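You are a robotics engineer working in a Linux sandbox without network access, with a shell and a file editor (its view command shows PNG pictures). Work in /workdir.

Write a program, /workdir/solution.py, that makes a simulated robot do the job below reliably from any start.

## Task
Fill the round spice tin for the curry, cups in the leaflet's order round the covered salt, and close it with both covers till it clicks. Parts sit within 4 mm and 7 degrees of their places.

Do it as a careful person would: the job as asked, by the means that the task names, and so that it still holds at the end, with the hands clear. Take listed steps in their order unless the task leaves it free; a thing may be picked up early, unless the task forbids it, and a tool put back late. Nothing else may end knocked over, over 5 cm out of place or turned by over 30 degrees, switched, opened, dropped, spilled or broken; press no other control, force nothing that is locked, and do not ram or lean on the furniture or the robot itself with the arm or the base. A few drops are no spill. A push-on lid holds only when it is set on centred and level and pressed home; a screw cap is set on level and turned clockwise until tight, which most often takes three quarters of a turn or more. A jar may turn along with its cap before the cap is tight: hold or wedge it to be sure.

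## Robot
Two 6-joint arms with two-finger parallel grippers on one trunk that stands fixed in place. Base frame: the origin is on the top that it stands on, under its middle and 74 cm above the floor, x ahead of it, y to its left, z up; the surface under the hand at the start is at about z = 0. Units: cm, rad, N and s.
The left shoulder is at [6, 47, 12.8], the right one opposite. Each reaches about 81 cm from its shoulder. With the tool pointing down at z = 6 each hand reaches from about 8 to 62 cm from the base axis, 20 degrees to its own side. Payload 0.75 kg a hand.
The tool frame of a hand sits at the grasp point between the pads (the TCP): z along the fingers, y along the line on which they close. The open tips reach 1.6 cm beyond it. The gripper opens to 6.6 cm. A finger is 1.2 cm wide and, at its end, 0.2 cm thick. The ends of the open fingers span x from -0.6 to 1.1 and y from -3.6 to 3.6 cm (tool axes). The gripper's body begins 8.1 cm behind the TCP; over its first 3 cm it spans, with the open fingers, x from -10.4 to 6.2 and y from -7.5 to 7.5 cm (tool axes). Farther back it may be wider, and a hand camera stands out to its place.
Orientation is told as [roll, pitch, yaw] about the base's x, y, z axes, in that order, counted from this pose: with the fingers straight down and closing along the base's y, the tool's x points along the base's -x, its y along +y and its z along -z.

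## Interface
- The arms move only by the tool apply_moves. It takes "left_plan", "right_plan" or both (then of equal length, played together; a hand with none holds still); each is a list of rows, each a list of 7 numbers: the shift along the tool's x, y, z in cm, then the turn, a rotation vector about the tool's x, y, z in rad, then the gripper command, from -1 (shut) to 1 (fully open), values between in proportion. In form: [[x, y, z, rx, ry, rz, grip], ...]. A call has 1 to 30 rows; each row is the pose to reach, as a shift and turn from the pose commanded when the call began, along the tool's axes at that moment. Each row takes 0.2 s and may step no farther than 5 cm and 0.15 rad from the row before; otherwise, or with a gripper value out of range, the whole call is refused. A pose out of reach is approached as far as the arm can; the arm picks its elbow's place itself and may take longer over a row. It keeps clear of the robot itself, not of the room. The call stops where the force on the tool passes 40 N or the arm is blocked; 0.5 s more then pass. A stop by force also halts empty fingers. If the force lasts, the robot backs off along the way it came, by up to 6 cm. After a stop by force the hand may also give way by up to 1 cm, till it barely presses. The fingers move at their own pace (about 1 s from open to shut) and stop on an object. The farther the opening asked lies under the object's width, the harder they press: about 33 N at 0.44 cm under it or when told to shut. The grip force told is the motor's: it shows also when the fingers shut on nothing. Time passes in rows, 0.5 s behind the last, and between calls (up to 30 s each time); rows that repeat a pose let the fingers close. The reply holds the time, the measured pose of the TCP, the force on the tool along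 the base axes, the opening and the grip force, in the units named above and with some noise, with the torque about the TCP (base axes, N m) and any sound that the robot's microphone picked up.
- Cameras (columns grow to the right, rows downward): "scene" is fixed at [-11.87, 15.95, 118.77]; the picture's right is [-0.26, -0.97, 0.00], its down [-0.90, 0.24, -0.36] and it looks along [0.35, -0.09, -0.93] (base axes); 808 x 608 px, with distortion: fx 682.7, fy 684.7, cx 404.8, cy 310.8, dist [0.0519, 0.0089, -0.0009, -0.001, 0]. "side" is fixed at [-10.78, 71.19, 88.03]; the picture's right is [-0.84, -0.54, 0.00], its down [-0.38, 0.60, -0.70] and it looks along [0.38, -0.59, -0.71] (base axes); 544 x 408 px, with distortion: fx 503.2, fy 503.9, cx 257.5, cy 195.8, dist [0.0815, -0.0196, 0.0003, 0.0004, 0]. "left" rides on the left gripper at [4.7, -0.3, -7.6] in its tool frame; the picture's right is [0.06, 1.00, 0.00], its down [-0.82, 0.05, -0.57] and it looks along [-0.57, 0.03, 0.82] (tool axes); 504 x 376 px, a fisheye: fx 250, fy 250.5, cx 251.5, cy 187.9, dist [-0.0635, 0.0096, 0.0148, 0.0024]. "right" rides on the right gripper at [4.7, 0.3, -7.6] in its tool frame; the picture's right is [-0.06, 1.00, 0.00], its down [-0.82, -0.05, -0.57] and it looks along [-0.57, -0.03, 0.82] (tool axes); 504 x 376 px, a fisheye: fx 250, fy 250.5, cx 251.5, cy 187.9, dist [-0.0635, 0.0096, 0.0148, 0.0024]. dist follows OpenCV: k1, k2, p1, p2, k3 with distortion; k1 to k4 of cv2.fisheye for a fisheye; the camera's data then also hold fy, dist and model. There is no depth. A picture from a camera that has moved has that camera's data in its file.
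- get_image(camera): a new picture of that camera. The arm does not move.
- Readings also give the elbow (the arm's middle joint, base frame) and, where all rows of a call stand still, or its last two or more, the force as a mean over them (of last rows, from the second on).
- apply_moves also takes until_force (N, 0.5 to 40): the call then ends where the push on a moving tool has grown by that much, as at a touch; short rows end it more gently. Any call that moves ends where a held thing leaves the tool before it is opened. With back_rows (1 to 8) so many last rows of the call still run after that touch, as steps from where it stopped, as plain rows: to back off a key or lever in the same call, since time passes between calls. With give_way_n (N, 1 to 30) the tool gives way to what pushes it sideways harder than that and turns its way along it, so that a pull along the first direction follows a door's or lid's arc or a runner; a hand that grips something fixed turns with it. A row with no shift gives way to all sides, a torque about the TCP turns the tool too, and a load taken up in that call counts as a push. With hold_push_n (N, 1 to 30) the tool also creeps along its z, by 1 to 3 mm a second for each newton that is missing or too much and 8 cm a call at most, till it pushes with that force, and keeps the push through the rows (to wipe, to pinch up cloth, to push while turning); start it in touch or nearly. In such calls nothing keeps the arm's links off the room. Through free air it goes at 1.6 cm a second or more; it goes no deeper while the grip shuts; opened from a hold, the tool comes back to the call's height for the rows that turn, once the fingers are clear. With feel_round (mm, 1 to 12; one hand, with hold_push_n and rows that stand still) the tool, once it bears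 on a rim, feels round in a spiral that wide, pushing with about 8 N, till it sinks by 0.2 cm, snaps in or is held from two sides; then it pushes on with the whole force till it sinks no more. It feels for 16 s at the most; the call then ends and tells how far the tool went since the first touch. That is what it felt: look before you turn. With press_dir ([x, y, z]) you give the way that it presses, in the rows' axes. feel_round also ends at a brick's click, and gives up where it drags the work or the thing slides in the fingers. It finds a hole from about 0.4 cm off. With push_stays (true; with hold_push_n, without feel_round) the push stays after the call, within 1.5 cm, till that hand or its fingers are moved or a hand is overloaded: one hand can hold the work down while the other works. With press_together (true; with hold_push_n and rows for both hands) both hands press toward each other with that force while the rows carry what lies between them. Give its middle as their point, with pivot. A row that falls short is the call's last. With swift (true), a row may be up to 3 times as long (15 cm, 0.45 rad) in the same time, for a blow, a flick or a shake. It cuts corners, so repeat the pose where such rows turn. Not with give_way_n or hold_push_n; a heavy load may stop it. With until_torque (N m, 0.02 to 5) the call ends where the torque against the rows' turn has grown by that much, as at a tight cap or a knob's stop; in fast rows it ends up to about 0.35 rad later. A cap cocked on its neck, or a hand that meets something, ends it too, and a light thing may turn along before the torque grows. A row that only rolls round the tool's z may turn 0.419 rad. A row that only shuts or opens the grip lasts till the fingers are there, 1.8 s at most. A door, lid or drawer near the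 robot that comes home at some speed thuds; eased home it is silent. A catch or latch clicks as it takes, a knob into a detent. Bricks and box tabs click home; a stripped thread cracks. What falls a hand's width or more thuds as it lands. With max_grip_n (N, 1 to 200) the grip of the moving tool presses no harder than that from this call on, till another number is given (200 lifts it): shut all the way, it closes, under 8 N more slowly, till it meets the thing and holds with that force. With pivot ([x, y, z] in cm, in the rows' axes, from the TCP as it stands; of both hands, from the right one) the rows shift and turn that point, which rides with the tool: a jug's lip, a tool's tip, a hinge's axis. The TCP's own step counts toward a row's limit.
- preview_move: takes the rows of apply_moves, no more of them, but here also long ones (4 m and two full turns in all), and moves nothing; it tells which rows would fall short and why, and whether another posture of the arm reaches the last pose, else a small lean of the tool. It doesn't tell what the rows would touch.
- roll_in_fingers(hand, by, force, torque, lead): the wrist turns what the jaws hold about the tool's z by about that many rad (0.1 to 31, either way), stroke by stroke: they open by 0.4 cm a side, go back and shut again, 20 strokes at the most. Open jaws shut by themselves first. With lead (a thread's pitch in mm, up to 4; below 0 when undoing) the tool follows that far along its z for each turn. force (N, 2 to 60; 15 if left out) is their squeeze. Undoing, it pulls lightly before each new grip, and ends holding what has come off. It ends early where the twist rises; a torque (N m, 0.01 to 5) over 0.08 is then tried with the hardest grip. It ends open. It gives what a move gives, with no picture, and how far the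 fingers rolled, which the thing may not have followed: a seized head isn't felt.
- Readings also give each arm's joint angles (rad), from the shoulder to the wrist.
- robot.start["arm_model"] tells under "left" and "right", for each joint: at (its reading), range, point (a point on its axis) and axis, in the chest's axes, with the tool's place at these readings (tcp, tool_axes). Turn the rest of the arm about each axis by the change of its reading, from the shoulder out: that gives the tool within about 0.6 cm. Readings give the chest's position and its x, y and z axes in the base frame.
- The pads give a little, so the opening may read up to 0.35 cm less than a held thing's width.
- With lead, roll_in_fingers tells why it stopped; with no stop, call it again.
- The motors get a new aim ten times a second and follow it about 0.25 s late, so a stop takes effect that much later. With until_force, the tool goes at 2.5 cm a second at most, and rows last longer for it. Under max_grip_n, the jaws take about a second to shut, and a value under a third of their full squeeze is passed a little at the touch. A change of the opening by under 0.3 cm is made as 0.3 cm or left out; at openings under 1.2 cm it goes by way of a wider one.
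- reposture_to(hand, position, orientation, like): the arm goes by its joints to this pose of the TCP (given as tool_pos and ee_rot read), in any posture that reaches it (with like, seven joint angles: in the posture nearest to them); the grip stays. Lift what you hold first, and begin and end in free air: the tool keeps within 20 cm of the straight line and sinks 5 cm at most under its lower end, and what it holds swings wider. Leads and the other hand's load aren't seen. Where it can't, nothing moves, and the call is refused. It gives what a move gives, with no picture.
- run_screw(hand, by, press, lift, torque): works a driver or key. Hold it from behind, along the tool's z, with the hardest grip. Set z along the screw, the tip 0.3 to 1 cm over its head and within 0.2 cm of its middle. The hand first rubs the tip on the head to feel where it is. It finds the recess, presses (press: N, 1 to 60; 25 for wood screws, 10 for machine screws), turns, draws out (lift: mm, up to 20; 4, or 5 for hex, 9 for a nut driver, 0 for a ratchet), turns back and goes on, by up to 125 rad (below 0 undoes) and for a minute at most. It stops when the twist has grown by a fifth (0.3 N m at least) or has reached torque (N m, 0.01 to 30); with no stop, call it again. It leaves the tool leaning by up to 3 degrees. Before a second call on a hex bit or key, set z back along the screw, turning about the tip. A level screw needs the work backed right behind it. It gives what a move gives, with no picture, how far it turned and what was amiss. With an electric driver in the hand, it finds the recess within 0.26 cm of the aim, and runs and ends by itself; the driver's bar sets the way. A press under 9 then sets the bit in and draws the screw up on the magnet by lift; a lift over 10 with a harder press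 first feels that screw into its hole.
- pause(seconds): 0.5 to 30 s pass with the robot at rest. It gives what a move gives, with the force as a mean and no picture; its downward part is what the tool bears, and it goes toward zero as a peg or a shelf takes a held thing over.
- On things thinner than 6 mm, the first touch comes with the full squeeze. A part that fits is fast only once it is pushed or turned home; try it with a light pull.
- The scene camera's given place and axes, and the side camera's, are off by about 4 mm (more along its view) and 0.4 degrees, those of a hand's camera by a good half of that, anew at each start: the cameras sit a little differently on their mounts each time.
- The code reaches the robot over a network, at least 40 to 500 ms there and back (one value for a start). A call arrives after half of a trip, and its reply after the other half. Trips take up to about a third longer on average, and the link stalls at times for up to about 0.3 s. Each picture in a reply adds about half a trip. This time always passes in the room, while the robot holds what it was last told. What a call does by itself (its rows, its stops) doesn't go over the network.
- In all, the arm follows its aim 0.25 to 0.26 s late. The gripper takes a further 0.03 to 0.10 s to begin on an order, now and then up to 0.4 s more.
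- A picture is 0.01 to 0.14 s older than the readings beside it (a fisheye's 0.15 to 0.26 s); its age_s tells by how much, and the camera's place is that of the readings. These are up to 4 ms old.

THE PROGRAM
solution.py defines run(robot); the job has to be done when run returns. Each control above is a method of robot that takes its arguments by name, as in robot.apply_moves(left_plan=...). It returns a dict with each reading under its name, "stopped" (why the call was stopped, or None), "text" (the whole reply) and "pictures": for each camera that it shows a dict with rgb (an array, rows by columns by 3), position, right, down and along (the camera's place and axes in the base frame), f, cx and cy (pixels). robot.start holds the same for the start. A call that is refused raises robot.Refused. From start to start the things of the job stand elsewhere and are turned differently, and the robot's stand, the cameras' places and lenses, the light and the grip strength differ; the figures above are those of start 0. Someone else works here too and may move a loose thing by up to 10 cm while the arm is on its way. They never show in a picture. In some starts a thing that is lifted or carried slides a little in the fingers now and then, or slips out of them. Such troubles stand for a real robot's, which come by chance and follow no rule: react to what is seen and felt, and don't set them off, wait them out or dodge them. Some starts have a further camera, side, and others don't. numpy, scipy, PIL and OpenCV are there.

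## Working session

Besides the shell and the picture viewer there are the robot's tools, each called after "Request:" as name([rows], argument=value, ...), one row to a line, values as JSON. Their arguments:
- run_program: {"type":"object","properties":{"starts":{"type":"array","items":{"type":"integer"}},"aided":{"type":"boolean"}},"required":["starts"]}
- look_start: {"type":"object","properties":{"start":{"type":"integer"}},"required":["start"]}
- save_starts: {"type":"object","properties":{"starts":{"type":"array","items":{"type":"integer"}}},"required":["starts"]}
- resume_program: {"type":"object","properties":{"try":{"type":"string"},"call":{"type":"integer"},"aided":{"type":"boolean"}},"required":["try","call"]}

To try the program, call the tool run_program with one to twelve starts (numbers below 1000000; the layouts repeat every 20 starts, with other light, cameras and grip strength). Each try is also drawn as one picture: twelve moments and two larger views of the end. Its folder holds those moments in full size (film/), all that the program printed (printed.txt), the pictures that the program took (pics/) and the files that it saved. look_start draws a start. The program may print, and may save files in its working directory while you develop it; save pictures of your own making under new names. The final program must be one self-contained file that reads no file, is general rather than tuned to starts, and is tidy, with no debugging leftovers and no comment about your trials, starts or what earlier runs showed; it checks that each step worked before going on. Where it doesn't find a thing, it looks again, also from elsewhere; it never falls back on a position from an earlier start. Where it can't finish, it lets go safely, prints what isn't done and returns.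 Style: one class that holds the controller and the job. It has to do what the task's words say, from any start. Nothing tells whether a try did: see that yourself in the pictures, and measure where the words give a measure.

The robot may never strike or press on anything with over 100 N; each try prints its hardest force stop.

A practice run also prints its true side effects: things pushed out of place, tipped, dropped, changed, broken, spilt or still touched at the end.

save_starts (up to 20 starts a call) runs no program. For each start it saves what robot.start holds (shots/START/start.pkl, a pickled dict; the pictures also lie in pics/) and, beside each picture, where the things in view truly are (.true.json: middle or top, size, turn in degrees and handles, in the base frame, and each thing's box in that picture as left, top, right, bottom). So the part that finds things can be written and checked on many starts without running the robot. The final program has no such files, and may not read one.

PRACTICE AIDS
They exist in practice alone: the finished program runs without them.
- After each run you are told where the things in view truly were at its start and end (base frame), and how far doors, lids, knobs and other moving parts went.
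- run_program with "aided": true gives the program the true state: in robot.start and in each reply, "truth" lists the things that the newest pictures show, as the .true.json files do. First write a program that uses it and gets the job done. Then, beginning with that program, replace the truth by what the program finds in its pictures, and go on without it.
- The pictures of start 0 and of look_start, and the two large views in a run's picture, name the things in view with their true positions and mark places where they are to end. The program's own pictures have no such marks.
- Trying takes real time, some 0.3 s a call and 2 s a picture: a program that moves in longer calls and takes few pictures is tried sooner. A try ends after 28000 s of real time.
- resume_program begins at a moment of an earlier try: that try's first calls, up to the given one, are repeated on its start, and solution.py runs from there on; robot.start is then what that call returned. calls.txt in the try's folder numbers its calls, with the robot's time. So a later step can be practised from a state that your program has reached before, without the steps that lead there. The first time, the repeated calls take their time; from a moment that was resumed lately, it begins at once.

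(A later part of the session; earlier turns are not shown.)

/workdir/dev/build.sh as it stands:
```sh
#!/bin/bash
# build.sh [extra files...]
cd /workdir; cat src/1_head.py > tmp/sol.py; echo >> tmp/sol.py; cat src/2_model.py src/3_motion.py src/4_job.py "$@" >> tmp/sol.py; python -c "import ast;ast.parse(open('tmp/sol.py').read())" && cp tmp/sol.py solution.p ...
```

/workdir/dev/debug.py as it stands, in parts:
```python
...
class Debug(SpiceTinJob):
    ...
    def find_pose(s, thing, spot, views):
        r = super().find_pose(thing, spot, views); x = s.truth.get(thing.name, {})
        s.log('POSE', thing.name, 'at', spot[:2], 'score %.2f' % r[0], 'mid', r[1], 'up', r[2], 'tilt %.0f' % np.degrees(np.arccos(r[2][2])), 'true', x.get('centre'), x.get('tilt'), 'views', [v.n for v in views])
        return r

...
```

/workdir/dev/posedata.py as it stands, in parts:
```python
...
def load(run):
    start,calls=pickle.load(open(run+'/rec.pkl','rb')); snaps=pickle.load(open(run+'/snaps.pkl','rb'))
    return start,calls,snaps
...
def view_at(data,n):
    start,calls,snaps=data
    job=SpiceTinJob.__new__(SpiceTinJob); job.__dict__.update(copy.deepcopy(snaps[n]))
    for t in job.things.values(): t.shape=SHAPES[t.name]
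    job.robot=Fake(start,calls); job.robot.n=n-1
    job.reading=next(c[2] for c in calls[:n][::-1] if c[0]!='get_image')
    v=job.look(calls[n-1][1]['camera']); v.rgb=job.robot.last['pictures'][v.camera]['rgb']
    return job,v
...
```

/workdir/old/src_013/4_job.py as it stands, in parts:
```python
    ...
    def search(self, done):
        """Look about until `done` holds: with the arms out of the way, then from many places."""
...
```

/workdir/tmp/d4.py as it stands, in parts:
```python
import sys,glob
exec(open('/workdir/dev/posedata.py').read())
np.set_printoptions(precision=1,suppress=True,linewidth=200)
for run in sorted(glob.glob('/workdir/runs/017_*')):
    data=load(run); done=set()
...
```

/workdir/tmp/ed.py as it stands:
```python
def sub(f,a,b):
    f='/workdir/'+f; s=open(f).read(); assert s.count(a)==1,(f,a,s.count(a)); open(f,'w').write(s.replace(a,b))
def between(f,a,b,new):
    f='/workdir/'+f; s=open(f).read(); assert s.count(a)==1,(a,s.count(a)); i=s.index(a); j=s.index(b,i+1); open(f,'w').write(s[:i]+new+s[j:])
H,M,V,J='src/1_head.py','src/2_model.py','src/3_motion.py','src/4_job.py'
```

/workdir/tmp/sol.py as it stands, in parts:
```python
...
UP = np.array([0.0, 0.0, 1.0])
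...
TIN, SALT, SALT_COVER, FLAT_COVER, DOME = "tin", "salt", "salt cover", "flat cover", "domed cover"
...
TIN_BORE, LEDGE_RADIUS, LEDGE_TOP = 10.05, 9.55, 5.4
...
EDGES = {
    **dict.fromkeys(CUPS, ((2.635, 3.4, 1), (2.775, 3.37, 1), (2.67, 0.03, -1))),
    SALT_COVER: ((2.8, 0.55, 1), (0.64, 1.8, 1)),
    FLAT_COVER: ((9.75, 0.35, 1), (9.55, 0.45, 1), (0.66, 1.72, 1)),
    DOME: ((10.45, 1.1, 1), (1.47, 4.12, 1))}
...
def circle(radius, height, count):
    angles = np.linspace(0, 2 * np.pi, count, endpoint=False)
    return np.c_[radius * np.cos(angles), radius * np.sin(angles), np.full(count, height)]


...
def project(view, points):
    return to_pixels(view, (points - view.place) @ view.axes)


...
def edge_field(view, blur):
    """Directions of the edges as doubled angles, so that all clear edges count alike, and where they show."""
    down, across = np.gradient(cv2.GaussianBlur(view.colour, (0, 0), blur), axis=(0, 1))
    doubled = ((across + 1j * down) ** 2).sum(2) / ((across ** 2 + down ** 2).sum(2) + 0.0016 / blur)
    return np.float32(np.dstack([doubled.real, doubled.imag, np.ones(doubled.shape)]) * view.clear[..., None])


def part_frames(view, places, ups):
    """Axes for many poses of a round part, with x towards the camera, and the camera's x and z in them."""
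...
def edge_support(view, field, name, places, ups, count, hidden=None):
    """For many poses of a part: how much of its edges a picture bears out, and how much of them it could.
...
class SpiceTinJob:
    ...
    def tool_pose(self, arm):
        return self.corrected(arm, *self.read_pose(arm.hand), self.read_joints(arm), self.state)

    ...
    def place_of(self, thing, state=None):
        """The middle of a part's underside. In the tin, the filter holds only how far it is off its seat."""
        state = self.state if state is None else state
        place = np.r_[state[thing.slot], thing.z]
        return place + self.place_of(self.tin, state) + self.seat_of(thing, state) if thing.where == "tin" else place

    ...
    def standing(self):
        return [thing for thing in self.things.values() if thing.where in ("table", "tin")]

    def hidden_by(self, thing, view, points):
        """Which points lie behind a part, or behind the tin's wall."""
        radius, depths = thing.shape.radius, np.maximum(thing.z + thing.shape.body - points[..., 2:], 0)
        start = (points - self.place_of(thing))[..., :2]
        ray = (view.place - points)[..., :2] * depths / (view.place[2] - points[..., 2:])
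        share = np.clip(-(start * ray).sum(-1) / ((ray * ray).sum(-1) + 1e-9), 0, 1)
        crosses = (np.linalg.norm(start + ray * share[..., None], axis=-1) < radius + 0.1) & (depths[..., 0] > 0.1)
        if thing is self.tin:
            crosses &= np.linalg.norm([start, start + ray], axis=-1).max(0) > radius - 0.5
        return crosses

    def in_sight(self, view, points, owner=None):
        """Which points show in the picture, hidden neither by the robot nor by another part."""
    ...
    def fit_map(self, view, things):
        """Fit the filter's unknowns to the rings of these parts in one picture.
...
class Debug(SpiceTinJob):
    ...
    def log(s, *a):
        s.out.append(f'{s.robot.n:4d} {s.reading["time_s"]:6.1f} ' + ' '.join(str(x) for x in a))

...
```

```bash
cd /workdir && awk '$1>=375 && $1<=452' runs/018_start9/log.txt | sed 's/  */ /g; s/ b \[.*//' | cut -c1-190 | grep -v TEXT | tail -62
```

```text
 398 726.0 move r 4 by [-0.07 0.1 -2.1 ] err [0.09 0.14 0.11] [ 0.4 -0.3 0.2] F [0. 1. 2.] op 1.68
 399 726.0 look right 0 inn [0. 0. 0.] HELD 1.00 off [ 0.8 -0.06 2.83] at [ 18.26 -10.27 8.83] tilt [-0.3 -0.2] true [18.6, -10.4] [8.6, 10.6] 1
 400 728.5 move r 4 by [-0.09 -0.16 -1.53] err [-0.08 -0.02 0.03] [-0.2 0.2 0.2] F [0. 1. 2.] op 1.68
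 401 728.5 look right 0 inn [0. 0. 0.] HELD 1.00 off [ 0.8 -0.07 2.84] at [ 18.07 -10.47 7.33] tilt [0.2 0.1] true [18.4, -10.6] [7.3, 9.0] 0
 402 731.2 move r 6 by [ 0.07 0.03 -1.88] err [0.13 0.18 0.28] [ 0.2 -0. 0.1] F [ 0. -2. 12.] op 1.7
 403 733.2 bear 2 [0.13 0.15 0.18] F [0.53, 1.92, 10.99]
 404 733.2 look right 1 inn [0.03 0. 0.01] HELD 1.00 off [ 0.71 -0.07 2.77] at [ 18.35 -10.23 5.68] tilt [-0.4 -1.2] true [18.6, -10.4] [4.1, 9.0] 7
 405 735.7 fingers 3.35 -> 3.4 0.1 shift [-0.02 0.01 0.01]
 406 737.7 move r 4 by [0. 0. 2.13] err [-0.02 -0.13 -0.22] [-0. -0.1 -0.4] F [ 0. -0. -4.] op 3.4
 407 737.7 RELEASED flat cover [18.6, -10.4, 6.5] [4.0, 9.0] tilt 7 tin [18.6, -10.7, 3.3]
 407 737.7 look right 1 inn [-0.01 -0. -0.02]
 408 741.0 move r 9 by [-8.49 -3.11 5.57] err [0.05 0.02 0.1 ] [ 0. -0.5 0.4] F [ 0. -0. -5.] op 6.6
 409 741.0 look right 1 inn [-0.01 0.01 0.01]
 410 744.4 move r 9 by [ 5.57 -5.49 -0.11] err [-0.01 0.08 0.19] [ 0.6 0.3 -0.2] F [1. 6. 1.] op 6.6
 411 744.4 look right 1 inn [-0. 0.03 -0.04]
 412 747.8 move r 9 by [ 7.77 0.89 -0.15] err [-0.17 -0.08 -0.31] [-0.1 0.9 0.2] F [-4. -5. -3.] op 6.6
 413 747.8 look right 0 missed {'tin'} inn [-0.01 -0.02 0.04]
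 413 747.8 DONE flat cover off [0. 0. 0.] turn 4.4 4.0
 414 747.8 look scene 2 
 415 753.3 move r 16 by [-13.21 4.55 0.27] err [0.09 0.1 0.3 ] [ 0.1 -0.9 -0.2] F [ 0. -5. -2.] op 6.6
 416 753.3 look right 1 inn [ 0.03 -0.01 0.01]
 417 756.6 move r 9 by [ 5.49 -5.55 -0.32] err [0.01 0.05 0.05] [0.4 0. 0.1] F [1. 6. 1.] op 6.6
 418 756.6 look right 1 inn [-0.02 0.01 -0.06]
 419 760.0 move r 9 by [7.78 0.94 0.01] err [-0.05 -0.07 -0.24] [-0.1 0.7 -0.1] F [-3. -5. -3.] op 6.6
 420 760.0 look right 0 missed {'tin'} inn [-0. -0.01 0.04]
 420 760.0 PICK domed cover [ 51.13 -46.79 0. ] right cost 0.0 lean 0 shift 0.00 head 0 
 421 765.4 move r 19 by [ 28.43 -28.65 -2.9 ] err [-0.26 0.46 -1.19] [1.5 1.9 0.1] F [-8. -0. -2.] op 4.45
 422 765.4 look right 1 inn [-0.06 0.06 0.1 ]
 423 768.1 move r 6 by [ 0.33 -0.53 -5.01] err [0.18 0.11 0.05] [ 0.3 -0.2 -0.1] F [ 2. -0. 3.] op 4.45
 424 768.1 look right 1 inn [-0.03 -0.01 0.01]
 425 770.7 move r 5 by [-0.14 -0.1 -2.36] err [ 0.04 0.14 -0.08] [ 0.2 -0.1 -0. ] F [ 2. -1. 2.] op 4.45
 426 770.7 look right 1 inn [-0.02 -0.01 -0.03]
 427 773.0 fingers 0 -> 2.85 18.8 shift [ 0.04 -0.02 -0.06]
 428 776.2 move r 10 by [0. 0. 8.92] err [-0.14 -0.31 -0.5 ] [ 0. 0.8 -0.2] F [-0. -0. -6.] op 2.85
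 429 776.2 look right 0 inn [ 0.03 -0.01 -0.02] HELD 1.00 off [ 0.38 -0.07 4.32] at [ 51.01 -46.99 8.42] tilt [ 0.6 -0.1] true [51.3, -47.5] [8.3, 12.8] 1
 429 776.2 PUT domed cover [ 18.16 -10.46 5.6 ] head 72
 430 782.4 move r 23 by [-33.21 36.85 1.69] err [0.41 0.07 1.37] [ 1.5 -2.5 -0.1] F [ 3. 8. -0.] op 2.85
 431 782.4 look right 0 inn [ 0.05 -0.02 -0.03] HELD 1.00 off [ 0.41 -0.05 4.33] at [ 18.79 -10.32 11.42] tilt [-2.6 -1.6] true [19.1, -10.6] [10.8, 16.6] 3
 432 784.6 move r 3 by [-0.43 -0.02 -1.33] err [-0.11 0.03 0.19] [ 0.1 -0. -0. ] F [-0. -1. -0.] op 2.85
 433 784.6 look right 0 inn [ 0. -0. -0.] HELD 1.00 off [ 0.42 -0.05 4.34] at [ 18.05 -10.44 10.28] tilt [0. 0.1] true [18.4, -10.7] [10.3, 14.7] 0
 434 787.0 move r 4 by [ 0.11 -0.03 -1.58] err [-0.06 0.11 0.06] [-0.1 0.1 0.2] F [0. 1. 1.] op 2.85
 435 787.0 look right 0 inn [ 0. -0. -0.] HELD 1.00 off [ 0.42 -0.05 4.33] at [ 18.1 -10.36 8.77] tilt [0.1 0.1] true [18.5, -10.6] [8.8, 13.2] 0
 436 789.1 move r 3 by [ 0.06 -0.11 -1.47] err [0. 0.04 0.06] [ 0.3 -0.3 -0.1] F [-0. 0. 0.] op 2.85
 437 789.1 look right 0 inn [ 0. -0. -0.] HELD 1.00 off [ 0.42 -0.05 4.33] at [ 18.19 -10.4 7.36] tilt [-0.3 -0.3] true [18.5, -10.6] [7.4, 11.8] 1
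 438 791.9 move r 6 by [-0. -0.04 -1.71] err [-0. -0.02 0.17] [-0. 0. -0.1] F [-0. 0. 7.] op 2.85
 439 793.9 bear 2 [ 0.04 -0.02 0.16] F [0.07, 1.28, 10.69]
 440 793.9 look right 0 inn [ 0. -0. -0.] HELD 1.00 off [ 0.35 -0.05 4.36] at [ 18.22 -10.41 5.73] tilt [-0.3 -1. ] true [18.6, -10.7] [5.5, 10.5] 2
 441 796.3 bear 7 [0.07 0.04 0.1 ] F [0.15, 1.54, 9.13]
 442 798.2 bear 11 [0.05 0.03 0.07] F [-0.66, 0.29, 11.37]
 443 800.1 bear 15 [ 0.05 -0.01 -0.01] F [-0.11, 1.2, 13.5]
 444 802.1 bear 19 [ 0.06 -0.01 -0.05] F [0.51, 2.11, 17.35]
 445 804.0 bear 23 [ 0.08 -0.03 -0.2 ] F [0.73, 2.81, 17.18]
 446 806.0 bear 27 [ 0.02 -0.07 -0.48] F [1.37, 4.32, 22.01]
 447 807.9 bear 31 [ 0.03 -0.03 -0.54] F [1.26, 5.06, 35.81]
 448 809.8 bear 0 [ 0.03 -0.03 -0.54] F [-1.49, -0.84, 3.01]
 449 811.8 fingers 4.5 -> 4.45 0.1 shift [-0.11 0.03 0.03]
 450 814.1 move r 6 by [0. 0. 3.86] err [ 0.04 -0.12 -0.22] [0. 0.1 0.1] F [-0. -1. -4.] op 4.45
 451 814.1 MOVED flat cover [18.6, -10.4, 6.5] [18.7, -10.6, 6.5] 3 -85.0 -85.0
 451 814.1 RELEASED domed cover [18.6, -10.7, 7.7] [5.6, 9.9] tilt 0 tin [18.6, -10.7, 3.3]
 451 814.1 look right 1 inn [-0.01 -0.01 0.1 ]
 451 814.1 DONE domed cover off [0.02 0.02 0. ] turn 4.4 4.0
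 452 819.0 move r 17 by [ 11.32 -41.52 8.8 ] err [ 0.16 -0.23 -0.5 ] [ 2. 0.8 -0. ] F [ 6. -1. 2.] op 4.45
```

```bash
cd /workdir && awk '$1>=448 && $1<=528' runs/018_start6/log.txt | sed 's/  */ /g; s/ b \[.*//' | cut -c1-170 | grep -v TEXT | head -64
```

```text
 448 837.2 move r 4 by [ 0.2 0.33 -1.66] err [ 0.05 -0.11 -0.07] [-0.1 -0.1 0. ] F [-5. -6. -1.] op 5.48
 449 837.2 look right 5 inn [ 0. 0.01 -0.01] HELD 1.00 off [ 1.13 -0.05 3.65] at [37.98 -4.53 3.34] tilt [0. 0.5] true [37.9, -4.4] [3.3, 6.7] 0
 450 839.2 move r 3 by [-0.05 0.1 -1.34] err [0.06 0.11 0.06] [-0.2 0.1 0.3] F [1. 2. 2.] op 5.48
 451 839.2 look right 5 inn [-0. -0.01 0.01] HELD 1.00 off [ 1.11 -0.04 3.65] at [37.98 -4.29 2.07] tilt [-0.1 -0.1] true [38.0, -4.2] [2.0, 5.5] 0
 452 841.8 move r 6 by [-0.04 -0.1 -1.62] err [-0.01 -0.01 0.02] [0.1 0. 0. ] F [1. 1. 2.] op 5.48
 453 843.6 bear 2 [ 0.01 0.06 -0.01] F [2.94, 3.73, 12.77]
 454 843.6 look right 3 inn [-0.01 -0.01 0.03] HELD 1.00 off [ 1.15 -0.03 3.62] at [37.91 -4.38 0.45] tilt [0.1 0.1] true [37.9, -4.3] [0.4, 3.8] 0
 455 845.4 fingers 6.1 -> 6.05 0.1 shift [-0.11 -0.09 -0.26]
 456 848.0 move r 8 by [0. 0. 6.17] err [-0.1 -0.06 -0.53] [-0.3 0.3 0.2] F [-0. -0. -4.] op 6.08
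 457 848.0 RELEASED split gram [38.0, -4.3, 2.1] [0.4, 3.8] tilt 0 tin [34.9, -9.9, 3.3]
 457 848.0 look right 6 inn [-0.02 0. -0.05]
 457 848.0 DONE split gram off [-0.03 0.06 0. ] turn 0.4 1.0
 458 848.0 look scene 6 missed {'salt'} 
 458 848.0 PICK salt cover [ 24.96 -41.95 0. ] right cost 0.7 lean 0 shift 0.00 head 15 
 459 853.0 move r 15 by [-12.76 -38.07 1.47] err [0.24 0.2 0.2 ] [ 1.1 -1.4 -0.1] F [5. 2. 0.] op 3.05
 460 853.0 look right 1 inn [ 0.05 0.02 -0.04]
 461 855.7 move r 7 by [-0.29 -0.23 -6.71] err [ 0.03 0.08 -0.02] [ 0. 0.2 -0. ] F [ 1. -1. 3.] op 3.05
 462 855.7 look right 1 inn [ 0.03 -0.01 -0.03]
 463 857.8 move r 4 by [-0.07 -0.06 -1.8 ] err [0.08 0.06 0.1 ] [ 0. 0.2 -0. ] F [0. 1. 4.] op 3.05
 464 857.8 look right 1 inn [ 0.02 0. -0. ]
 465 860.0 fingers 0 -> 1.27 19.0 shift [-0. -0.02 -0.03]
 466 863.1 move r 10 by [0. 0. 8.4] err [-0.3 -0.26 -0.25] [-0.3 -0.1 -0.4] F [ 0. -0. -5.] op 1.27
 467 863.1 look right 0 inn [-0.02 -0. 0.03] HELD 1.00 off [ 0.42 -0.05 2.63] at [ 24.62 -42.17 8.18] tilt [-0.5 0.1] true [24.7, -42.1] [8.1, 10.0] 0
 467 863.1 PUT salt cover [34.56 -9.96 3.3 ] head 52
 468 867.6 move r 16 by [ 9.77 32.44 0.22] err [-0.27 -0.08 -0.18] [-1. -0.1 0.2] F [-5. -7. -1.] op 1.27
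 469 867.6 look right 5 inn [-0.03 -0. 0.02] HELD 1.00 off [ 0.4 -0.04 2.66] at [ 34.26 -10.07 8.21] tilt [-0.2 0.8] true [34.3, -10.0] [8.1, 10.2] 1
 470 869.5 move r 3 by [ 0.31 0.07 -0.9 ] err [0.13 0.25 0.27] [ 0.2 -0.5 0.2] F [1. 2. 3.] op 1.27
 471 869.5 look right 6 inn [0.01 0.04 0. ] HELD 1.00 off [ 0.42 -0.05 2.66] at [34.73 -9.68 7.58] tilt [-0.2 0.1] true [34.7, -9.6] [7.5, 9.5] 0
 472 871.7 move r 4 by [-0.15 -0.28 -1.68] err [ 0.05 0.05 -0.01] [0.1 0.3 0.1] F [1. 1. 3.] op 1.27
 473 871.7 look right 5 inn [ 0. -0.02 0. ] HELD 1.00 off [ 0.43 -0.05 2.64] at [34.6 -9.93 5.91] tilt [ 0.3 -0. ] true [34.6, -9.9] [5.8, 7.8] 0
 474 873.7 move r 3 by [-0.05 -0.02 -1.41] err [ 0.07 -0.12 -0.03] [ 0. -0. -0.3] F [1. 1. 2.] op 1.27
 475 873.7 look right 6 inn [ 0.01 -0. 0.02] HELD 1.00 off [ 0.43 -0.05 2.61] at [ 34.64 -10.06 4.51] tilt [-0.1 -0.1] true [34.6, -10.0] [4.4, 6.3] 0
 476 875.9 move r 4 by [-0.08 0.11 2.79] err [-0.04 -0.22 -0.41] [-0.7 0.4 -0. ] F [-0. -1. -4.] op 1.27
 477 875.9 look right 5 inn [-0.03 -0.01 -0.02] HELD 1.00 off [ 0.41 -0.03 2.65] at [ 34.47 -10.18 6.85] tilt [0.2 0.4] true [34.5, -10.1] [6.7, 8.7] 1
 478 877.9 move r 3 by [ 0.08 0.22 -0.94] err [-0.13 0.12 0.45] [ 0.4 -0.1 0.2] F [-0. 0. 3.] op 1.27
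 479 877.9 look right 5 inn [0.01 0.01 0.02] HELD 1.00 off [ 0.42 -0.05 2.63] at [34.46 -9.83 6.38] tilt [0.2 0.1] true [34.5, -9.8] [6.3, 8.2] 0
 480 880.2 move r 4 by [ 0.1 -0.13 -1.88] err [ 0.05 0.06 -0.08] [-0. -0.2 0. ] F [1. 2. 3.] op 1.27
 481 880.2 look right 5 inn [ 0.01 -0. 0.02] HELD 1.00 off [ 0.44 -0.06 2.62] at [34.63 -9.91 4.45] tilt [-0.2 0. ] true [34.6, -9.8] [4.3, 6.3] 0
 482 882.6 move r 5 by [-0.06 -0.04 -1.1 ] err [0.17 0.16 0.37] [ 0.5 -0.5 -0. ] F [ 2. 4. 15.] op 1.27
 483 884.4 bear 2 [0.2 0.19 0.41] F [0.48, 0.63, 8.75]
 484 884.4 look right 7 inn [-0.01 -0.01 0.01] HELD 1.00 off [ 0.46 -0.04 2.54] at [34.72 -9.77 3.8 ] tilt [-0.6 -0.8] true [34.7, -9.7] [3.8, 5.7] 0
 485 886.8 move r 5 by [-0.19 -0.13 3.49] err [-0. -0.05 -0.4 ] [-0. 0.1 0.1] F [ 0. -0. -4.] op 1.27
 486 886.8 look right 5 inn [-0. 0.01 -0.04] HELD 1.00 off [ 0.46 -0.03 2.55] at [34.49 -9.97 6.85] tilt [0.3 0.2] true [34.5, -9.9] [6.8, 8.8] 1
 487 888.8 move r 3 by [ 0. 0.03 -0.95] err [0.08 0.03 0.39] [ 0.1 -0.2 -0.5] F [-0. -0. 2.] op 1.27
 488 888.8 look right 6 inn [0. 0.01 0.02] HELD 1.00 off [ 0.46 -0.03 2.51] at [34.59 -9.89 6.34] tilt [-0.4 -0.4] true [34.6, -9.9] [6.3, 8.3] 0
 489 891.0 move r 4 by [-0.07 -0.03 -1.85] err [ 0.02 -0.03 0.1 ] [ 0.1 -0.2 0.1] F [1. 1. 2.] op 1.27
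 490 891.0 look right 5 inn [ 0.03 -0. 0.01] HELD 1.00 off [ 0.47 -0.04 2.52] at [34.57 -9.97 4.6 ] tilt [-0.1 0.1] true [34.5, -9.9] [4.6, 6.5] 1
 491 893.3 move r 5 by [-0.06 0.03 -1.25] err [0.1 0.11 0.44] [ 0.3 -0.2 0.1] F [ 1. 1. 14.] op 1.27
 492 895.1 bear 2 [0.07 0.18 0.49] F [1.32, 0.04, 13.91]
 493 895.1 look right 6 inn [-0.01 -0.01 0.01] HELD 1.00 off [ 0.46 -0.04 2.54] at [34.6 -9.79 3.77] tilt [-0.4 -0.7] true [34.6, -9.8] [3.8, 5.7] 0
 494 897.5 move r 5 by [-0.03 -0.27 3.52] err [-0.01 0.02 -0.38] [-0.3 0.4 -0. ] F [-0. 0. -4.] op 1.27
 495 897.5 look right 5 inn [-0.03 0. -0.05] HELD 1.00 off [ 0.45 -0.04 2.53] at [ 34.5 -10.07 6.89] tilt [0.6 0.6] true [34.5, -10.0] [6.9, 8.9] 1
 496 899.5 move r 3 by [ 0.03 -0.04 -0.98] err [0.04 0.09 0.17] [ 0.1 0.1 -0. ] F [ 5. 8. -0.] op 1.27
 497 899.5 look right 5 inn [ 0.02 -0. 0.01] HELD 1.00 off [ 0.47 -0.03 2.55] at [ 34.6 -10.01 6.05] tilt [ 0.1 -0.1] true [34.6, -10.0] [6.1, 8.0] 0
 498 901.6 move r 4 by [-0.05 -0.08 -1.55] err [-0.05 -0.13 0.27] [ 0.1 -0.4 -0. ] F [1. 2. 3.] op 1.27
 499 901.6 look right 6 inn [-0. 0.02 0.03] HELD 1.00 off [ 0.47 -0.04 2.51] at [ 34.53 -10.2 4.84] tilt [-0.5 -0.2] true [34.5, -10.2] [4.8, 6.7] 0
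 500 904.2 move r 6 by [ 0.05 0.12 -1.5 ] err [0.06 0.05 0.46] [ 0.3 -0.1 0.2] F [-4. -5. 8.] op 1.27
 501 906.0 bear 2 [ 0.08 -0.04 0.51] F [-0.34, -0.7, 12.38]
 502 906.0 look right 6 inn [-0. -0.02 0.01] HELD 1.00 off [ 0.45 -0.04 2.52] at [ 34.64 -10.02 3.8 ] tilt [-0.1 -0.3] true [34.6, -10.0] [3.8, 5.7] 0
 503 908.4 move r 5 by [0.02 0.21 3.49] err [-0. -0. -0.58] [-0.4 0.6 0.3] F [ 0. -0. -4.] op 1.27
 504 908.4 look right 5 missed {'salt'} inn [ 0.01 -0.01 -0.03] HELD 1.00 off [ 0.45 -0.03 2.53] at [34.64 -9.85 6.68] tilt [0.3 0.1] true [34.6, -9.8] [6.7, 8.7] 1
 505 910.6 move r 4 by [ 0. 0.02 -2.18] err [0.03 0.07 0.42] [ 0.4 -0.3 0.3] F [1. 2. 2.] op 1.27
 506 910.6 look right 6 inn [-0.02 0.02 0. ] HELD 1.00 off [ 0.46 -0.05 2.51] at [34.69 -9.74 4.94] tilt [-0.1 -0.2] true [34.7, -9.7] [5.0, 6.9] 0
 507 913.2 move r 6 by [-0.02 -0.07 -1.59] err [0.09 0.1 0.41] [ 0.3 -0.1 -0.3] F [ 1. 2. 12.] op 1.27
```

```bash
cd /workdir && cat dev/replay.py; cat dev/posedata.py | head -50; grep -n "salt" runs/018_start6/log.txt | grep -E "missed|DONE|RELEASED" | sed 's/  */ /g' | cut -c1-130 | head -40
```

```text
"""replay.py RUNDIR [call numbers to draw...]: feeds the recorded replies to the current (or own, with OWN=1) program; draws overlays"""
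import sys,os,pickle
run=sys.argv[1]; want=[int(x) for x in sys.argv[2:]]
exec(open(run+'/solution.py' if os.environ.get('OWN') else '/workdir/tmp/sol.py').read().replace('def run(robot)','def run_(robot)'))
sys.path.insert(0,'/workdir/dev'); import plt
class End(BaseException): pass
class Replay:
    class Refused(Exception): pass
    def __init__(s): s.start,s.calls=pickle.load(open(run+'/rec.pkl','rb')); s.n=0; s.last=s.start
    def __getattr__(s,name):
        def call(**kw):
            if s.n>=len(s.calls) or (want and s.n>=max(want)): raise End()
            nm_,k,r=s.calls[s.n]
            if nm_!=name or k.get('camera')!=kw.get('camera'): print('diverged at',s.n+1,nm_,name); raise End()
            s.n+=1; r=dict(r); r['pictures']={c:{**p,'rgb':cv2.imdecode(p['rgb'],-1)} for c,p in r['pictures'].items()}; s.last=r
            return r
        return call
ims=[]
def overlay(job,v,tag):
    S=int(os.environ.get('S',2)); rgb=job.robot.last['pictures'][v.camera]['rgb']
    im=cv2.resize(np.ascontiguousarray(rgb[...,::-1]),None,fx=S,fy=S,interpolation=cv2.INTER_CUBIC)
    im=(255*(im/255)**.75).astype(np.uint8)
    def dots(px,col):
        for p in px: cv2.circle(im,(int((p[0]+.5)*S),int((p[1]+.5)*S)),1,col,-1)
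    for t in job.standing():
        P=job.place_of(t)+circle(*t.shape.ring,48); px=project(v,P); ok=job.in_sight(v,P,t)
        dots(px[ok],(0,255,0) if t.name in v.seen else (0,0,255) if t.name in v.missed else (255,255,0))
    if v.arm and v.arm.held:
        h=v.arm.held; p,R=job.tool_pose(v.arm); dots(project(v,p+job.held_points(v.arm)@R.T),(255,0,255))
    im=cv2.resize(im,(504*S,376*S)); cv2.putText(im,tag,(3,16),0,.6,(0,255,255),1); ims.append(im)
class R(Debug):
    def look(s,camera,*a,**k):
        v=super().look(camera,*a,**k)
        if s.robot.n in want: overlay(s,v,str(s.robot.n)); print(s.out[-1])
        return v
if __name__=='__main__':
    job=R(Replay()); job.out=[]
    try: job.work()
    except End: pass
    except Exception: print(traceback.format_exc()[-400:])
    open('/workdir/tmp/replay.txt','w').write('\n'.join(job.out)+'\n')
    if ims: plt.grid(ims,min(len(ims),int(os.environ.get('C',2))),'/workdir/tmp/a.png')
"""posedata.py RUN...: collect the inputs of every find_pose call from recorded runs (uses snaps + rec)"""
import sys,pickle,re,copy,os
exec(open('/workdir/tmp/sol.py').read().replace('def run(robot)','def run_(robot)'))
def load(run):
    start,calls=pickle.load(open(run+'/rec.pkl','rb')); snaps=pickle.load(open(run+'/snaps.pkl','rb'))
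    return start,calls,snaps
class Fake:
    def __init__(s,start,calls): s.start,s.calls=start,calls; s.n=0; s.Refused=Exception
    def get_image(s,camera):
        r=dict(s.calls[s.n][2]); s.n+=1
        r['pictures']={c:{**p,'rgb':cv2.imdecode(p['rgb'],-1)} for c,p in r['pictures'].items()}; s.last=r; return r
def view_at(data,n):
    start,calls,snaps=data
    job=SpiceTinJob.__new__(SpiceTinJob); job.__dict__.update(copy.deepcopy(snaps[n]))
    for t in job.things.values(): t.shape=SHAPES[t.name]
    job.robot=Fake(start,calls); job.robot.n=n-1
    job.reading=next(c[2] for c in calls[:n][::-1] if c[0]!='get_image')
    v=job.look(calls[n-1][1]['camera']); v.rgb=job.robot.last['pictures'][v.camera]['rgb']
    return job,v
num=lambda s:np.array([float(x) for x in re.findall(r'-?\d+\.?\d*',s)])
def cases(run):
    data=load(run); L=open(run+'/log.txt').read().split('\n'); seen=Counter()
    for l in L:
        m=re.search(r'POSE (.*?) at (\[.*?\]) score (\S+) mid (\[.*?\]) up (\[.*?\]) .* true (\[.*?\]) (\S+)( views .*)?',l)
        if not m: continue
        n=int(l[:4]); ns=num(m[8]).astype(int) if m[8] else [k for k in sorted(data[2]) if k<=n and data[1][k-1][1]['camera'] in HANDS][-3:]
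        near=np.linalg.norm(num(m[2])-num(m[6])[:2])<12; key=(m[1],m[6],near,len(ns)>5); seen[key]+=1
        if seen[key]>2: continue
        yield Record(run=run,n=n,name=m[1],spot=np.r_[num(m[2]),0],old=float(m[3]),mid=num(m[4]),up=num(m[5]),true=num(m[6]),tilt=float(m[7]),ns=list(ns),near=near)
def loaded(c,data):
    vs=[view_at(data,k) for k in c.ns]; return vs[int(np.argmax(c.ns))][0],[v for _,v in vs]
30: 25 47.2 RELEASED salt [16.3, -7.3, 1.7] [0.0, 3.4] tilt 180 tin [35.0, -10.0, 3.3]
68: 58 93.8 RELEASED salt [35.0, -10.0, 2.1] [0.4, 3.8] tilt 180 tin [35.0, -10.0, 3.3]
70: 58 93.8 DONE salt off [-0.25 -0.03 0. ] turn 0.0 0.0
109: 91 156.3 look right 4 missed {'salt'} inn [-0.01 -0.04 -0.01]
185: 152 264.8 look scene 9 missed {'salt'} 
188: 155 271.1 look right 5 missed {'salt'} inn [0.03 0.06 0.02]
195: 161 288.9 look right 4 missed {'salt'} inn [0.03 0.03 0.12]
400: 329 589.6 look right 6 missed {'salt'} inn [-0.01 0.03 0.04]
409: 336 613.9 look left 3 missed {'salt'} inn [-0.08 -0.02 -0. ]
558: 458 848.0 look scene 6 missed {'salt'} 
607: 504 908.4 look right 5 missed {'salt'} inn [ 0.01 -0.01 -0.03] HELD 1.00 off [ 0.45 -0.03 2.53] at [34.64 -9.85 6.68] tilt [0
641: 537 958.2 RELEASED salt cover [44.0, -29.8, 1.0] [0.0, 1.9] tilt 0 tin [34.9, -9.9, 3.3]
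662: 553 983.1 RELEASED salt cover [44.9, -26.3, 1.0] [0.0, 1.9] tilt 180 tin [34.9, -9.9, 3.3]
```

```bash
cd /workdir && cat > dev/crop.py <<'EOF'
"""crop.py run:call:x,y,z ... -> tmp/a.png : zoomed crops round a world point"""
import sys; sys.path.insert(0,'/workdir/dev')
exec(open('/workdir/dev/posedata.py').read())
ims=[];D={}
for a in sys.argv[1:]:
    r,n,p=a.split(':'); p=np.array([float(x) for x in p.split(',')]); R=p[3] if len(p)>3 else 5; p=p[:3]
    d=D.setdefault(r,None) or D.__setitem__(r,load('/workdir/runs/'+r)) or D[r]
    job,v=view_at(d,int(n)); c=project(v,p); s=R*v.focal[0]/np.linalg.norm(v.place-p); k=150/s
    M=np.array([[k,0,150-k*c[0]],[0,k,150-k*c[1]]]); im=cv2.warpAffine(np.ascontiguousarray(v.rgb[...,::-1]),M,(300,300),flags=cv2.INTER_CUBIC)
    cv2.putText(im,r[4:]+':'+n,(3,14),0,.5,(0,255,255),1); ims.append(im)
C=min(len(ims),int(os.environ.get('C',4)))
while len(ims)%C: ims.append(ims[0]*0)
cv2.imwrite('/workdir/tmp/a.png',np.vstack([np.hstack(ims[i:i+C]) for i in range(0,len(ims),C)]))
EOF
grep -E " look " runs/018_start6/log.txt | awk '$1>=24 && $1<=42 {printf "%s:%s ", $1,$4}'; echo; grep -E " look " runs/018_start6/log.txt | awk '$1>=550 && $1<=568 {printf "%s:%s ", $1,$4}'; echo
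python dev/crop.py 018_start6:25:16.3,-7.3,2 018_start6:29:16.3,-7.3,2 018_start6:31:16.3,-7.3,2 018_start6:33:16.3,-7.3,2 018_start6:457:35,-10,3,8 018_start6:553:44.9,-26.3,1 018_start9:409:18.6,-10.7,6,13 018_start9:413:18.6,-10.7,6,13
```

```text
25:scene 26:scene 27:side 29:right 31:right 33:right 34:scene 36:right 38:right 40:right 
553:scene 554:scene 555:side 557:right 559:right 561:right 563:right 565:right 567:right 
```

View /workdir/tmp/a.png

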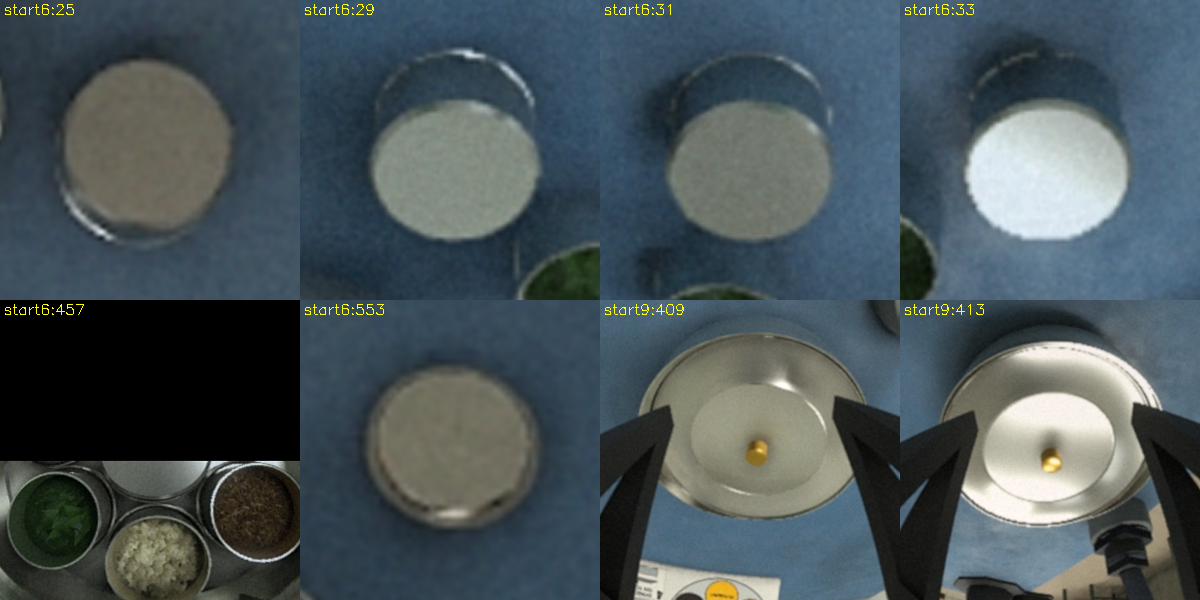

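```bash
cd /workdir && python - <<'EOF'
import glob,re
for r in sorted(glob.glob('runs/01[1-8]_start*')):
    try: L=open(r+'/log.txt').read().split('\n')
    except: continue
    on=False;out=[]
    for l in L:
        if 'PUT flat cover' in l: on=True;out=[]
        if not on: continue
        l2=re.sub(' +',' ',l)
        if ' bear ' in l: out.append('B'+re.search(r'\[.*?\]',l2)[0]+' F%.0f'%float(re.findall(r'-?\d+\.?\d*',l2)[-1]))
        elif 'HELD' in l and out and out[-1][0]=='B':
            m=re.search(r'at (\[.*?\]) tilt (\[.*?\]) true (\[.*?\]) (\[.*?\]) (\d+)',l2); out.append('z'+m[1].split()[-1][:-1]+' t'+m[2]+' T'+m[5] if m else '?')
        elif 'RELEASED' in l:
            n=[float(x) for x in re.findall(r'-?\d+\.?\d*',l2.split('RELEASED')[1])]; out.append('rel d=%.1f,%.1f z%.1f t%d'%(n[0]-n[6],n[1]-n[7],n[2],n[5]) if len(n)>7 else '')
        elif ' look ' in l and 'HELD' not in l and out: out.append('L'+l2.split('look')[1].split('inn')[0].split(None,1)[1].strip().replace('missed','m'))
        if 'DONE flat' in l or 'TROUBLE' in l: print(r[5:].replace('start',''),' '.join(out)[:170]); on=False
EOF
```

```text
011_0 B[ 0.09 -0.1 -0.07] F10 z5.34 t[-0.7 -0.2] T1 rel d=0.1,0.1 z6.2 t1 L1
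011_3 B[-0.02 0.03 0.02] F0 z t[-0.1 -0. ] T0 rel d=0.0,0.2 z6.2 t1 L1
011_4 B[ 0.05 -0.06 0.06] F7 z5.39 t[-0.5 -0. ] T0 rel d=0.0,0.0 z6.2 t1 L2
011_5 B[-0.06 -0.08 -0.03] F14 z5.29 t[-0.3 -1. ] T1 rel d=0.0,0.1 z6.2 t1 L1
011_6 B[ 0.02 -0.13 0.09] F9 z t[-0.6 0.3] T0 rel d=0.1,0.0 z6.2 t1 L2
013_11 B[ 0.04 -0.06 -0.01] F6 z5.37 t[-0. 0.3] T0 rel d=0.1,-0.1 z6.2 t1 L1
013_12 B[ 0. -0.08 0. ] F12 z5.37 t[-0.2 0.1] T0 rel d=0.0,0.0 z6.3 t0 L1
013_13 B[0.1 0.01 0.05] F4 z5.41 t[-0.1 0. ] T0 rel d=0.0,0.1 z6.2 t1 L1
013_7 B[-0.06 -0.02 0.02] F3 z5.36 t[0.3 0.1] T1 rel d=0.0,-0.1 z6.3 t1 L2
013_9 B[-0.13 -0. -0.07] F8 z5.41 t[ 0.5 -0.6] T1 rel d=-0.1,0.1 z6.2 t1 L1
014_14 B[-0.02 -0.03 0.29] F-0 z5.85 t[-0.1 -0.4] T0 rel d=-0.1,0.1 z6.3 t0 L2 L2 L2 L2
014_15 B[-0.12 0.11 0.1 ] F-2 z5.54 t[ 0. -0.5] T0 rel d=-0.1,0.0 z6.3 t0 L2 L1 L2 L1
014_16 B[-0.09 -0.02 0.05] F2 z5.63 t[ 0.6 -0.3] T0 rel d=0.0,0.1 z6.2 t1 L2 L2 L2 L1
015_10 B[ 0.05 -0.08 0.14] F12 z5.61 t[ 0.1 -0.2] T0 rel d=0.1,0.0 z6.3 t0 L2 L2 L2 L1
015_17 B[-0.03 -0.01 0.1 ] F3 z5.52 t[ 0.5 -0.4] T0 rel d=0.0,-0.1 z6.2 t0 L2 L2 L2 L1
015_18 B[0.04 0.02 0.12] F-0 z5.59 t[ 0.4 -0.3] T0 rel d=0.0,0.1 z6.2 t1 L2 L2 L2 L1
015_19 B[ 0.06 -0.01 0.11] F13 z5.55 t[ 0.6 -0.9] T0 rel d=0.0,0.1 z6.3 t0 L2 L2 L2 L1
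015_2 B[ 0.07 -0.04 0.11] F3 z t[ 0.5 -0.5] T0 rel d=0.0,0.0 z6.3 t0 L2 L2 L2 L1
015_8 B[-0.02 0.02 0.17] F6 z5.54 t[ 0.2 -0.3] T0 rel d=0.0,0.1 z6.3 t0 L2 L2 L2 L1
016_2 
016_2 B[-0.04 -0.02 0.03] F2 z5.39 t[0.1 0.4] T0 rel d=0.0,0.1 z6.3 t0 L2 L2 L2 L1
016_8 
016_8 B[-0.08 -0.1 0.14] F13 z5.48 t[ 0.3 -0.1] T0 rel d=-0.1,-0.1 z6.3 t0 L2 L2 L2 L1
017_3 
017_3 B[-0.02 -0.09 0.1 ] F7 z t[0.2 0.1] T0 rel d=0.0,0.1 z6.2 t0 L1 L2 L2 L1
018_1 B[-0.12 -0.07 0.08] F4 z5.61 t[ 0.8 -0.3] T0 rel d=0.0,0.1 z6.3 t0 L1 L2 L1 L2
018_12 B[ 0.05 -0. 0.13] F3 z5.54 t[ 0.1 -0.2] T0 rel d=0.0,0.0 z6.2 t0 L1 L2 L2 L1
018_3 B[ 0.02 -0.02 0.16] F2 z5.58 t[ 0.1 -0.4] T0 rel d=0.1,0.0 z6.2 t1 L1 L2 L2 L1
018_9 
018_9 B[0.13 0.15 0.18] F11 z5.68 t[-0.4 -1.2] T7 rel d=0.0,0.3 z6.5 t7 L1 L1 L1 L0 m {'tin'}
```

```bash
cd /workdir && cat > tmp/q.py <<'EOF'
exec(open('/workdir/dev/posedata.py').read())
for r in ['018_start9','018_start1','018_start3','018_start12']:
    L=open('runs/'+r+'/log.txt').read().split('\n'); d=load('runs/'+r)
    i=[k for k,l in enumerate(L) if 'RELEASED flat cover' in l][-1]; n0=int(L[i][:4])
    for n in [k for k in sorted(d[2]) if n0<=k<=n0+14]:
        job,v=view_at(d,n); f=job.things[FLAT_COVER]
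        P=job.place_of(f)+circle(*f.shape.ring,120); PT=job.place_of(job.tin)+circle(*job.tin.shape.ring,120)
        print(r[4:],n,v.camera,v.seen,v.missed,job.in_sight(v,P,f).sum(),job.in_sight(v,PT,job.tin).sum(),job.state[f.slot], {k:round(x,2) for k,x in job.fit_map(v,job.standing())[2].items()})
EOF
python tmp/q.py
```

```text
start9 407 right {'tin'} set() 0 53 [0. 0.] {'tin': np.float64(0.57)}
start9 409 right {'tin'} set() 0 81 [0. 0.] {'tin': np.float64(0.75)}
start9 411 right {'tin'} set() 0 82 [0. 0.] {'tin': np.float64(0.65)}
start9 413 right set() {'tin'} 0 79 [0. 0.] {'tin': np.float64(0.31)}
start9 414 scene {'domed cover', 'tin'} set() 0 94 [0. 0.] {'tin': np.float64(0.9), 'domed cover': np.float64(0.99)}
start9 416 right {'tin'} set() 0 82 [0. 0.] {'tin': np.float64(0.77)}
start9 418 right {'tin'} set() 0 81 [0. 0.] {'tin': np.float64(0.65)}
start9 420 right set() {'tin'} 0 80 [0. 0.] {'tin': np.float64(0.31)}
start1 474 left {'tin'} set() 0 49 [0. 0.] {'tin': np.float64(1.0)}
start1 476 left {'domed cover', 'tin'} set() 0 79 [0. 0.] {'tin': np.float64(1.0), 'domed cover': np.float64(0.82)}
start1 478 left {'tin'} set() 0 80 [0. 0.] {'tin': np.float64(0.99)}
start1 480 left {'domed cover', 'tin'} set() 0 79 [0. 0.] {'tin': np.float64(0.99), 'domed cover': np.float64(0.98)}
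start1 481 scene {'domed cover', 'tin'} set() 0 55 [0. 0.] {'tin': np.float64(0.98), 'domed cover': np.float64(0.98)}
start1 484 right {'domed cover'} set() 0 0 [0. 0.] {'domed cover': np.float64(0.96)}
start1 486 right {'domed cover'} set() 0 0 [0. 0.] {'domed cover': np.float64(0.85)}
start3 537 left {'tin'} set() 0 47 [0. 0.] {'tin': np.float64(1.0)}
start3 539 left {'domed cover', 'tin'} set() 0 80 [0. 0.] {'tin': np.float64(1.0), 'domed cover': np.float64(0.62)}
start3 541 left {'domed cover', 'tin'} set() 0 80 [0. 0.] {'tin': np.float64(0.98), 'domed cover': np.float64(0.98)}
start3 543 left {'tin'} set() 0 80 [0. 0.] {'tin': np.float64(0.98)}
start3 544 scene {'domed cover', 'tin'} set() 0 63 [0. 0.] {'tin': np.float64(0.92), 'domed cover': np.float64(0.99)}
start3 547 right {'tin'} set() 0 96 [0. 0.] {'tin': np.float64(0.97)}
start3 549 right {'tin'} set() 0 74 [0. 0.] {'tin': np.float64(0.97)}
start3 551 right {'tin'} set() 0 120 [0. 0.] {'tin': np.float64(0.9)}
start12 409 left {'tin'} set() 0 49 [0. 0.] {'tin': np.float64(1.0)}
start12 411 left {'domed cover', 'tin'} set() 0 79 [0. 0.] {'tin': np.float64(0.99), 'domed cover': np.float64(0.81)}
start12 413 left {'domed cover', 'tin'} set() 0 79 [0. 0.] {'tin': np.float64(0.97), 'domed cover': np.float64(1.0)}
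start12 415 left {'tin'} set() 0 79 [0. 0.] {'tin': np.float64(1.0)}
start12 416 scene {'domed cover', 'tin'} set() 0 28 [0. 0.] {'tin': np.float64(1.0), 'domed cover': np.float64(1.0)}
start12 419 right {'domed cover'} set() 0 2 [0. 0.] {'domed cover': np.float64(0.93)}
start12 421 right {'domed cover'} set() 0 0 [0. 0.] {'domed cover': np.float64(0.91)}
```

```bash
cd /workdir && python - <<'EOF'
exec(open('tmp/ed.py').read())
sub(M,"max(0) > radius - 0.5","max(0) > TIN_BORE - 0.1")
EOF
dev/build.sh dev/debug.py; cat > tmp/q.py <<'EOF'
exec(open('/workdir/dev/posedata.py').read())
import glob,time
for r in ['018_start9','018_start1','018_start3','018_start12','017_start3','015_start2','015_start8','015_start10','015_start17','015_start18','015_start19']:
    L=open('runs/'+r+'/log.txt').read().split('\n'); d=load('runs/'+r)
    i=[k for k,l in enumerate(L) if 'RELEASED flat cover' in l][-1]; n0=int(L[i][:4]); out=[];V=[]
    for n in [k for k in sorted(d[2]) if n0<=k<=n0+7][:4]:
        job,v=view_at(d,n); f=job.things[FLAT_COVER]; V.append(v)
        P=job.place_of(f)+circle(*f.shape.ring,120)
        out.append('%d:%.2f'%(job.in_sight(v,P,f).sum(),job.fit_map(v,job.standing())[2].get(FLAT_COVER,-1)))
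    m=job.place_of(f)+.2*UP; f.where=None; t=time.time()
    s,mid,up=job.find_pose(f,m,V[1:])
    print(r[4:],*out,'| %.2f'%s,mid-m,'tilt %.1f'%np.degrees(np.arccos(up[2])),up[:2],'%.0fs'%(time.time()-t))
EOF
python tmp/q.py
```

```text
start9 55:0.46 63:0.69 58:0.50 66:0.78 | 0.63 [0.05 0.03 0.45] tilt 4.6 [-0.06 -0.05] 3s
start1 51:1.00 81:0.95 82:0.82 81:0.81 | 0.71 [-0.22  0.01 -0.07] tilt 0.5 [0.01 0.01] 3s
start3 42:0.57 61:0.97 67:0.93 83:0.90 | 0.71 [-0.04 -0.1  -0.15] tilt 1.1 [-0.    0.02] 3s
start12 52:0.98 69:0.90 81:0.99 80:0.96 | 0.70 [-0.05 -0.03 -0.06] tilt 1.3 [-0.02  0.01] 3s
start3 50:1.00 65:0.94 62:0.98 69:0.93 | 0.70 [ 0.14 -0.1  -0.3 ] tilt 2.2 [-0.01  0.04] 3s
start2 53:1.00 64:0.84 81:0.84 81:0.78 | 0.69 [-0.11 -0.17 -0.1 ] tilt 0.4 [-0.    0.01] 3s
start8 50:1.00 84:0.96 70:0.86 83:0.94 | 0.70 [-0.09 -0.06 -0.24] tilt 2.5 [-0.02  0.04] 3s
start10 53:1.00 63:0.97 83:0.95 82:0.84 | 0.71 [-0.02 -0.19  0.07] tilt 6.2 [-0.05  0.1 ] 3s
start17 53:1.00 83:0.83 82:0.83 66:0.85 | 0.67 [-0.11 -0.02 -0.08] tilt 1.9 [ 0.02 -0.03] 3s
start18 55:0.78 56:0.93 54:0.94 73:0.73 | 0.69 [-0.28  0.51  0.34] tilt 4.0 [ 0.   -0.07] 3s
start19 51:1.00 61:0.98 60:1.00 61:0.87 | 0.68 [-0.02 -0.12 -0.14] tilt 0.3 [-0.  0.] 3s
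```

```bash
cd /workdir && cat > tmp/q.py <<'EOF'
exec(open('/workdir/dev/posedata.py').read())
acc=0;k=0
rs=np.arange(1.0,10.2,0.05); zs=np.arange(-0.2,1.3,0.1)
for r in ['018_start9','018_start1','018_start3','018_start12','015_start2','015_start8','015_start10','015_start17']:
    L=open('runs/'+r+'/log.txt').read().split('\n'); d=load('runs/'+r)
    i=[k for k,l in enumerate(L) if 'PICK flat cover' in l][0]; n0=int(L[i][:4])
    for n in [k for k in sorted(d[2]) if n0<k<=n0+7][:3]:
        job,v=view_at(d,n); f=job.things[FLAT_COVER]
        if f.where!='table' or not v.arm: continue
        fld=edge_field(v,0.6); S=np.zeros((len(zs),len(rs),2))
        for a,z in enumerate(zs):
            for b,rr in enumerate(rs):
                EDGES['x']=((rr,z,1),); S[a,b]=edge_support(v,fld,'x',job.place_of(f)[None],UP[None],64)[:,0]
        acc=acc+S;k+=1
S=acc[...,0]/(acc[...,1]+1e-3)
from scipy.ndimage import maximum_filter
for a,b in np.argwhere((S==maximum_filter(S,(5,7)))&(S>.15)): print('r %.2f z %.1f s %.2f'%(rs[b],zs[a],S[a,b]))
print(k)
EOF
python tmp/q.py; python dev/crop.py 018_start9:404:18.6,-10.7,6,16 018_start9:401:18.6,-10.7,7.5,16 018_start9:407:18.6,-10.7,6,16 018_start1:474:47,11.7,6,16
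```

```text
r 6.00 z -0.1 s 0.60
r 9.55 z -0.1 s 0.83
r 9.85 z 0.3 s 0.89
r 1.00 z 1.2 s 0.56
22
```

View /workdir/tmp/a.png

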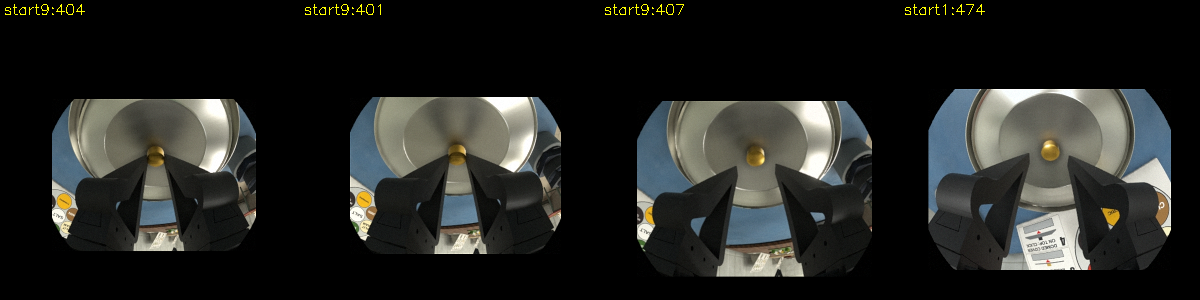

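```bash
cd /workdir && cat > tmp/q.py <<'EOF'
exec(open('/workdir/dev/posedata.py').read())
d=load('runs/018_start9'); ims=[]
for n in (401,404,407,411):
    job,v=view_at(d,n); im=cv2.resize(np.ascontiguousarray(v.rgb[...,::-1]),None,fx=1.5,fy=1.5,interpolation=cv2.INTER_CUBIC)
    a=v.arm
    if a.held:
        p,R=job.tool_pose(a); c=p+R@a.held.offset; up=R@a.held.up
    else: c,up=job.place_of(job.things[FLAT_COVER]),UP
    F=part_frames(v,c[None],up[None])[0][0]
    for r,z in ((6,0.05),(9.8,.35),(.66,1.72)):
        for q in project(v,c+circle(r,z,40)@F): cv2.circle(im,tuple(((q+.5)*1.5).astype(int)),1,(0,0,255),-1)
    ims.append(im[:420,60:700])
cv2.imwrite('tmp/a.png',np.vstack([np.hstack(ims[:2]),np.hstack(ims[2:])]))
EOF
python tmp/q.py
```

```text
(no output)
```

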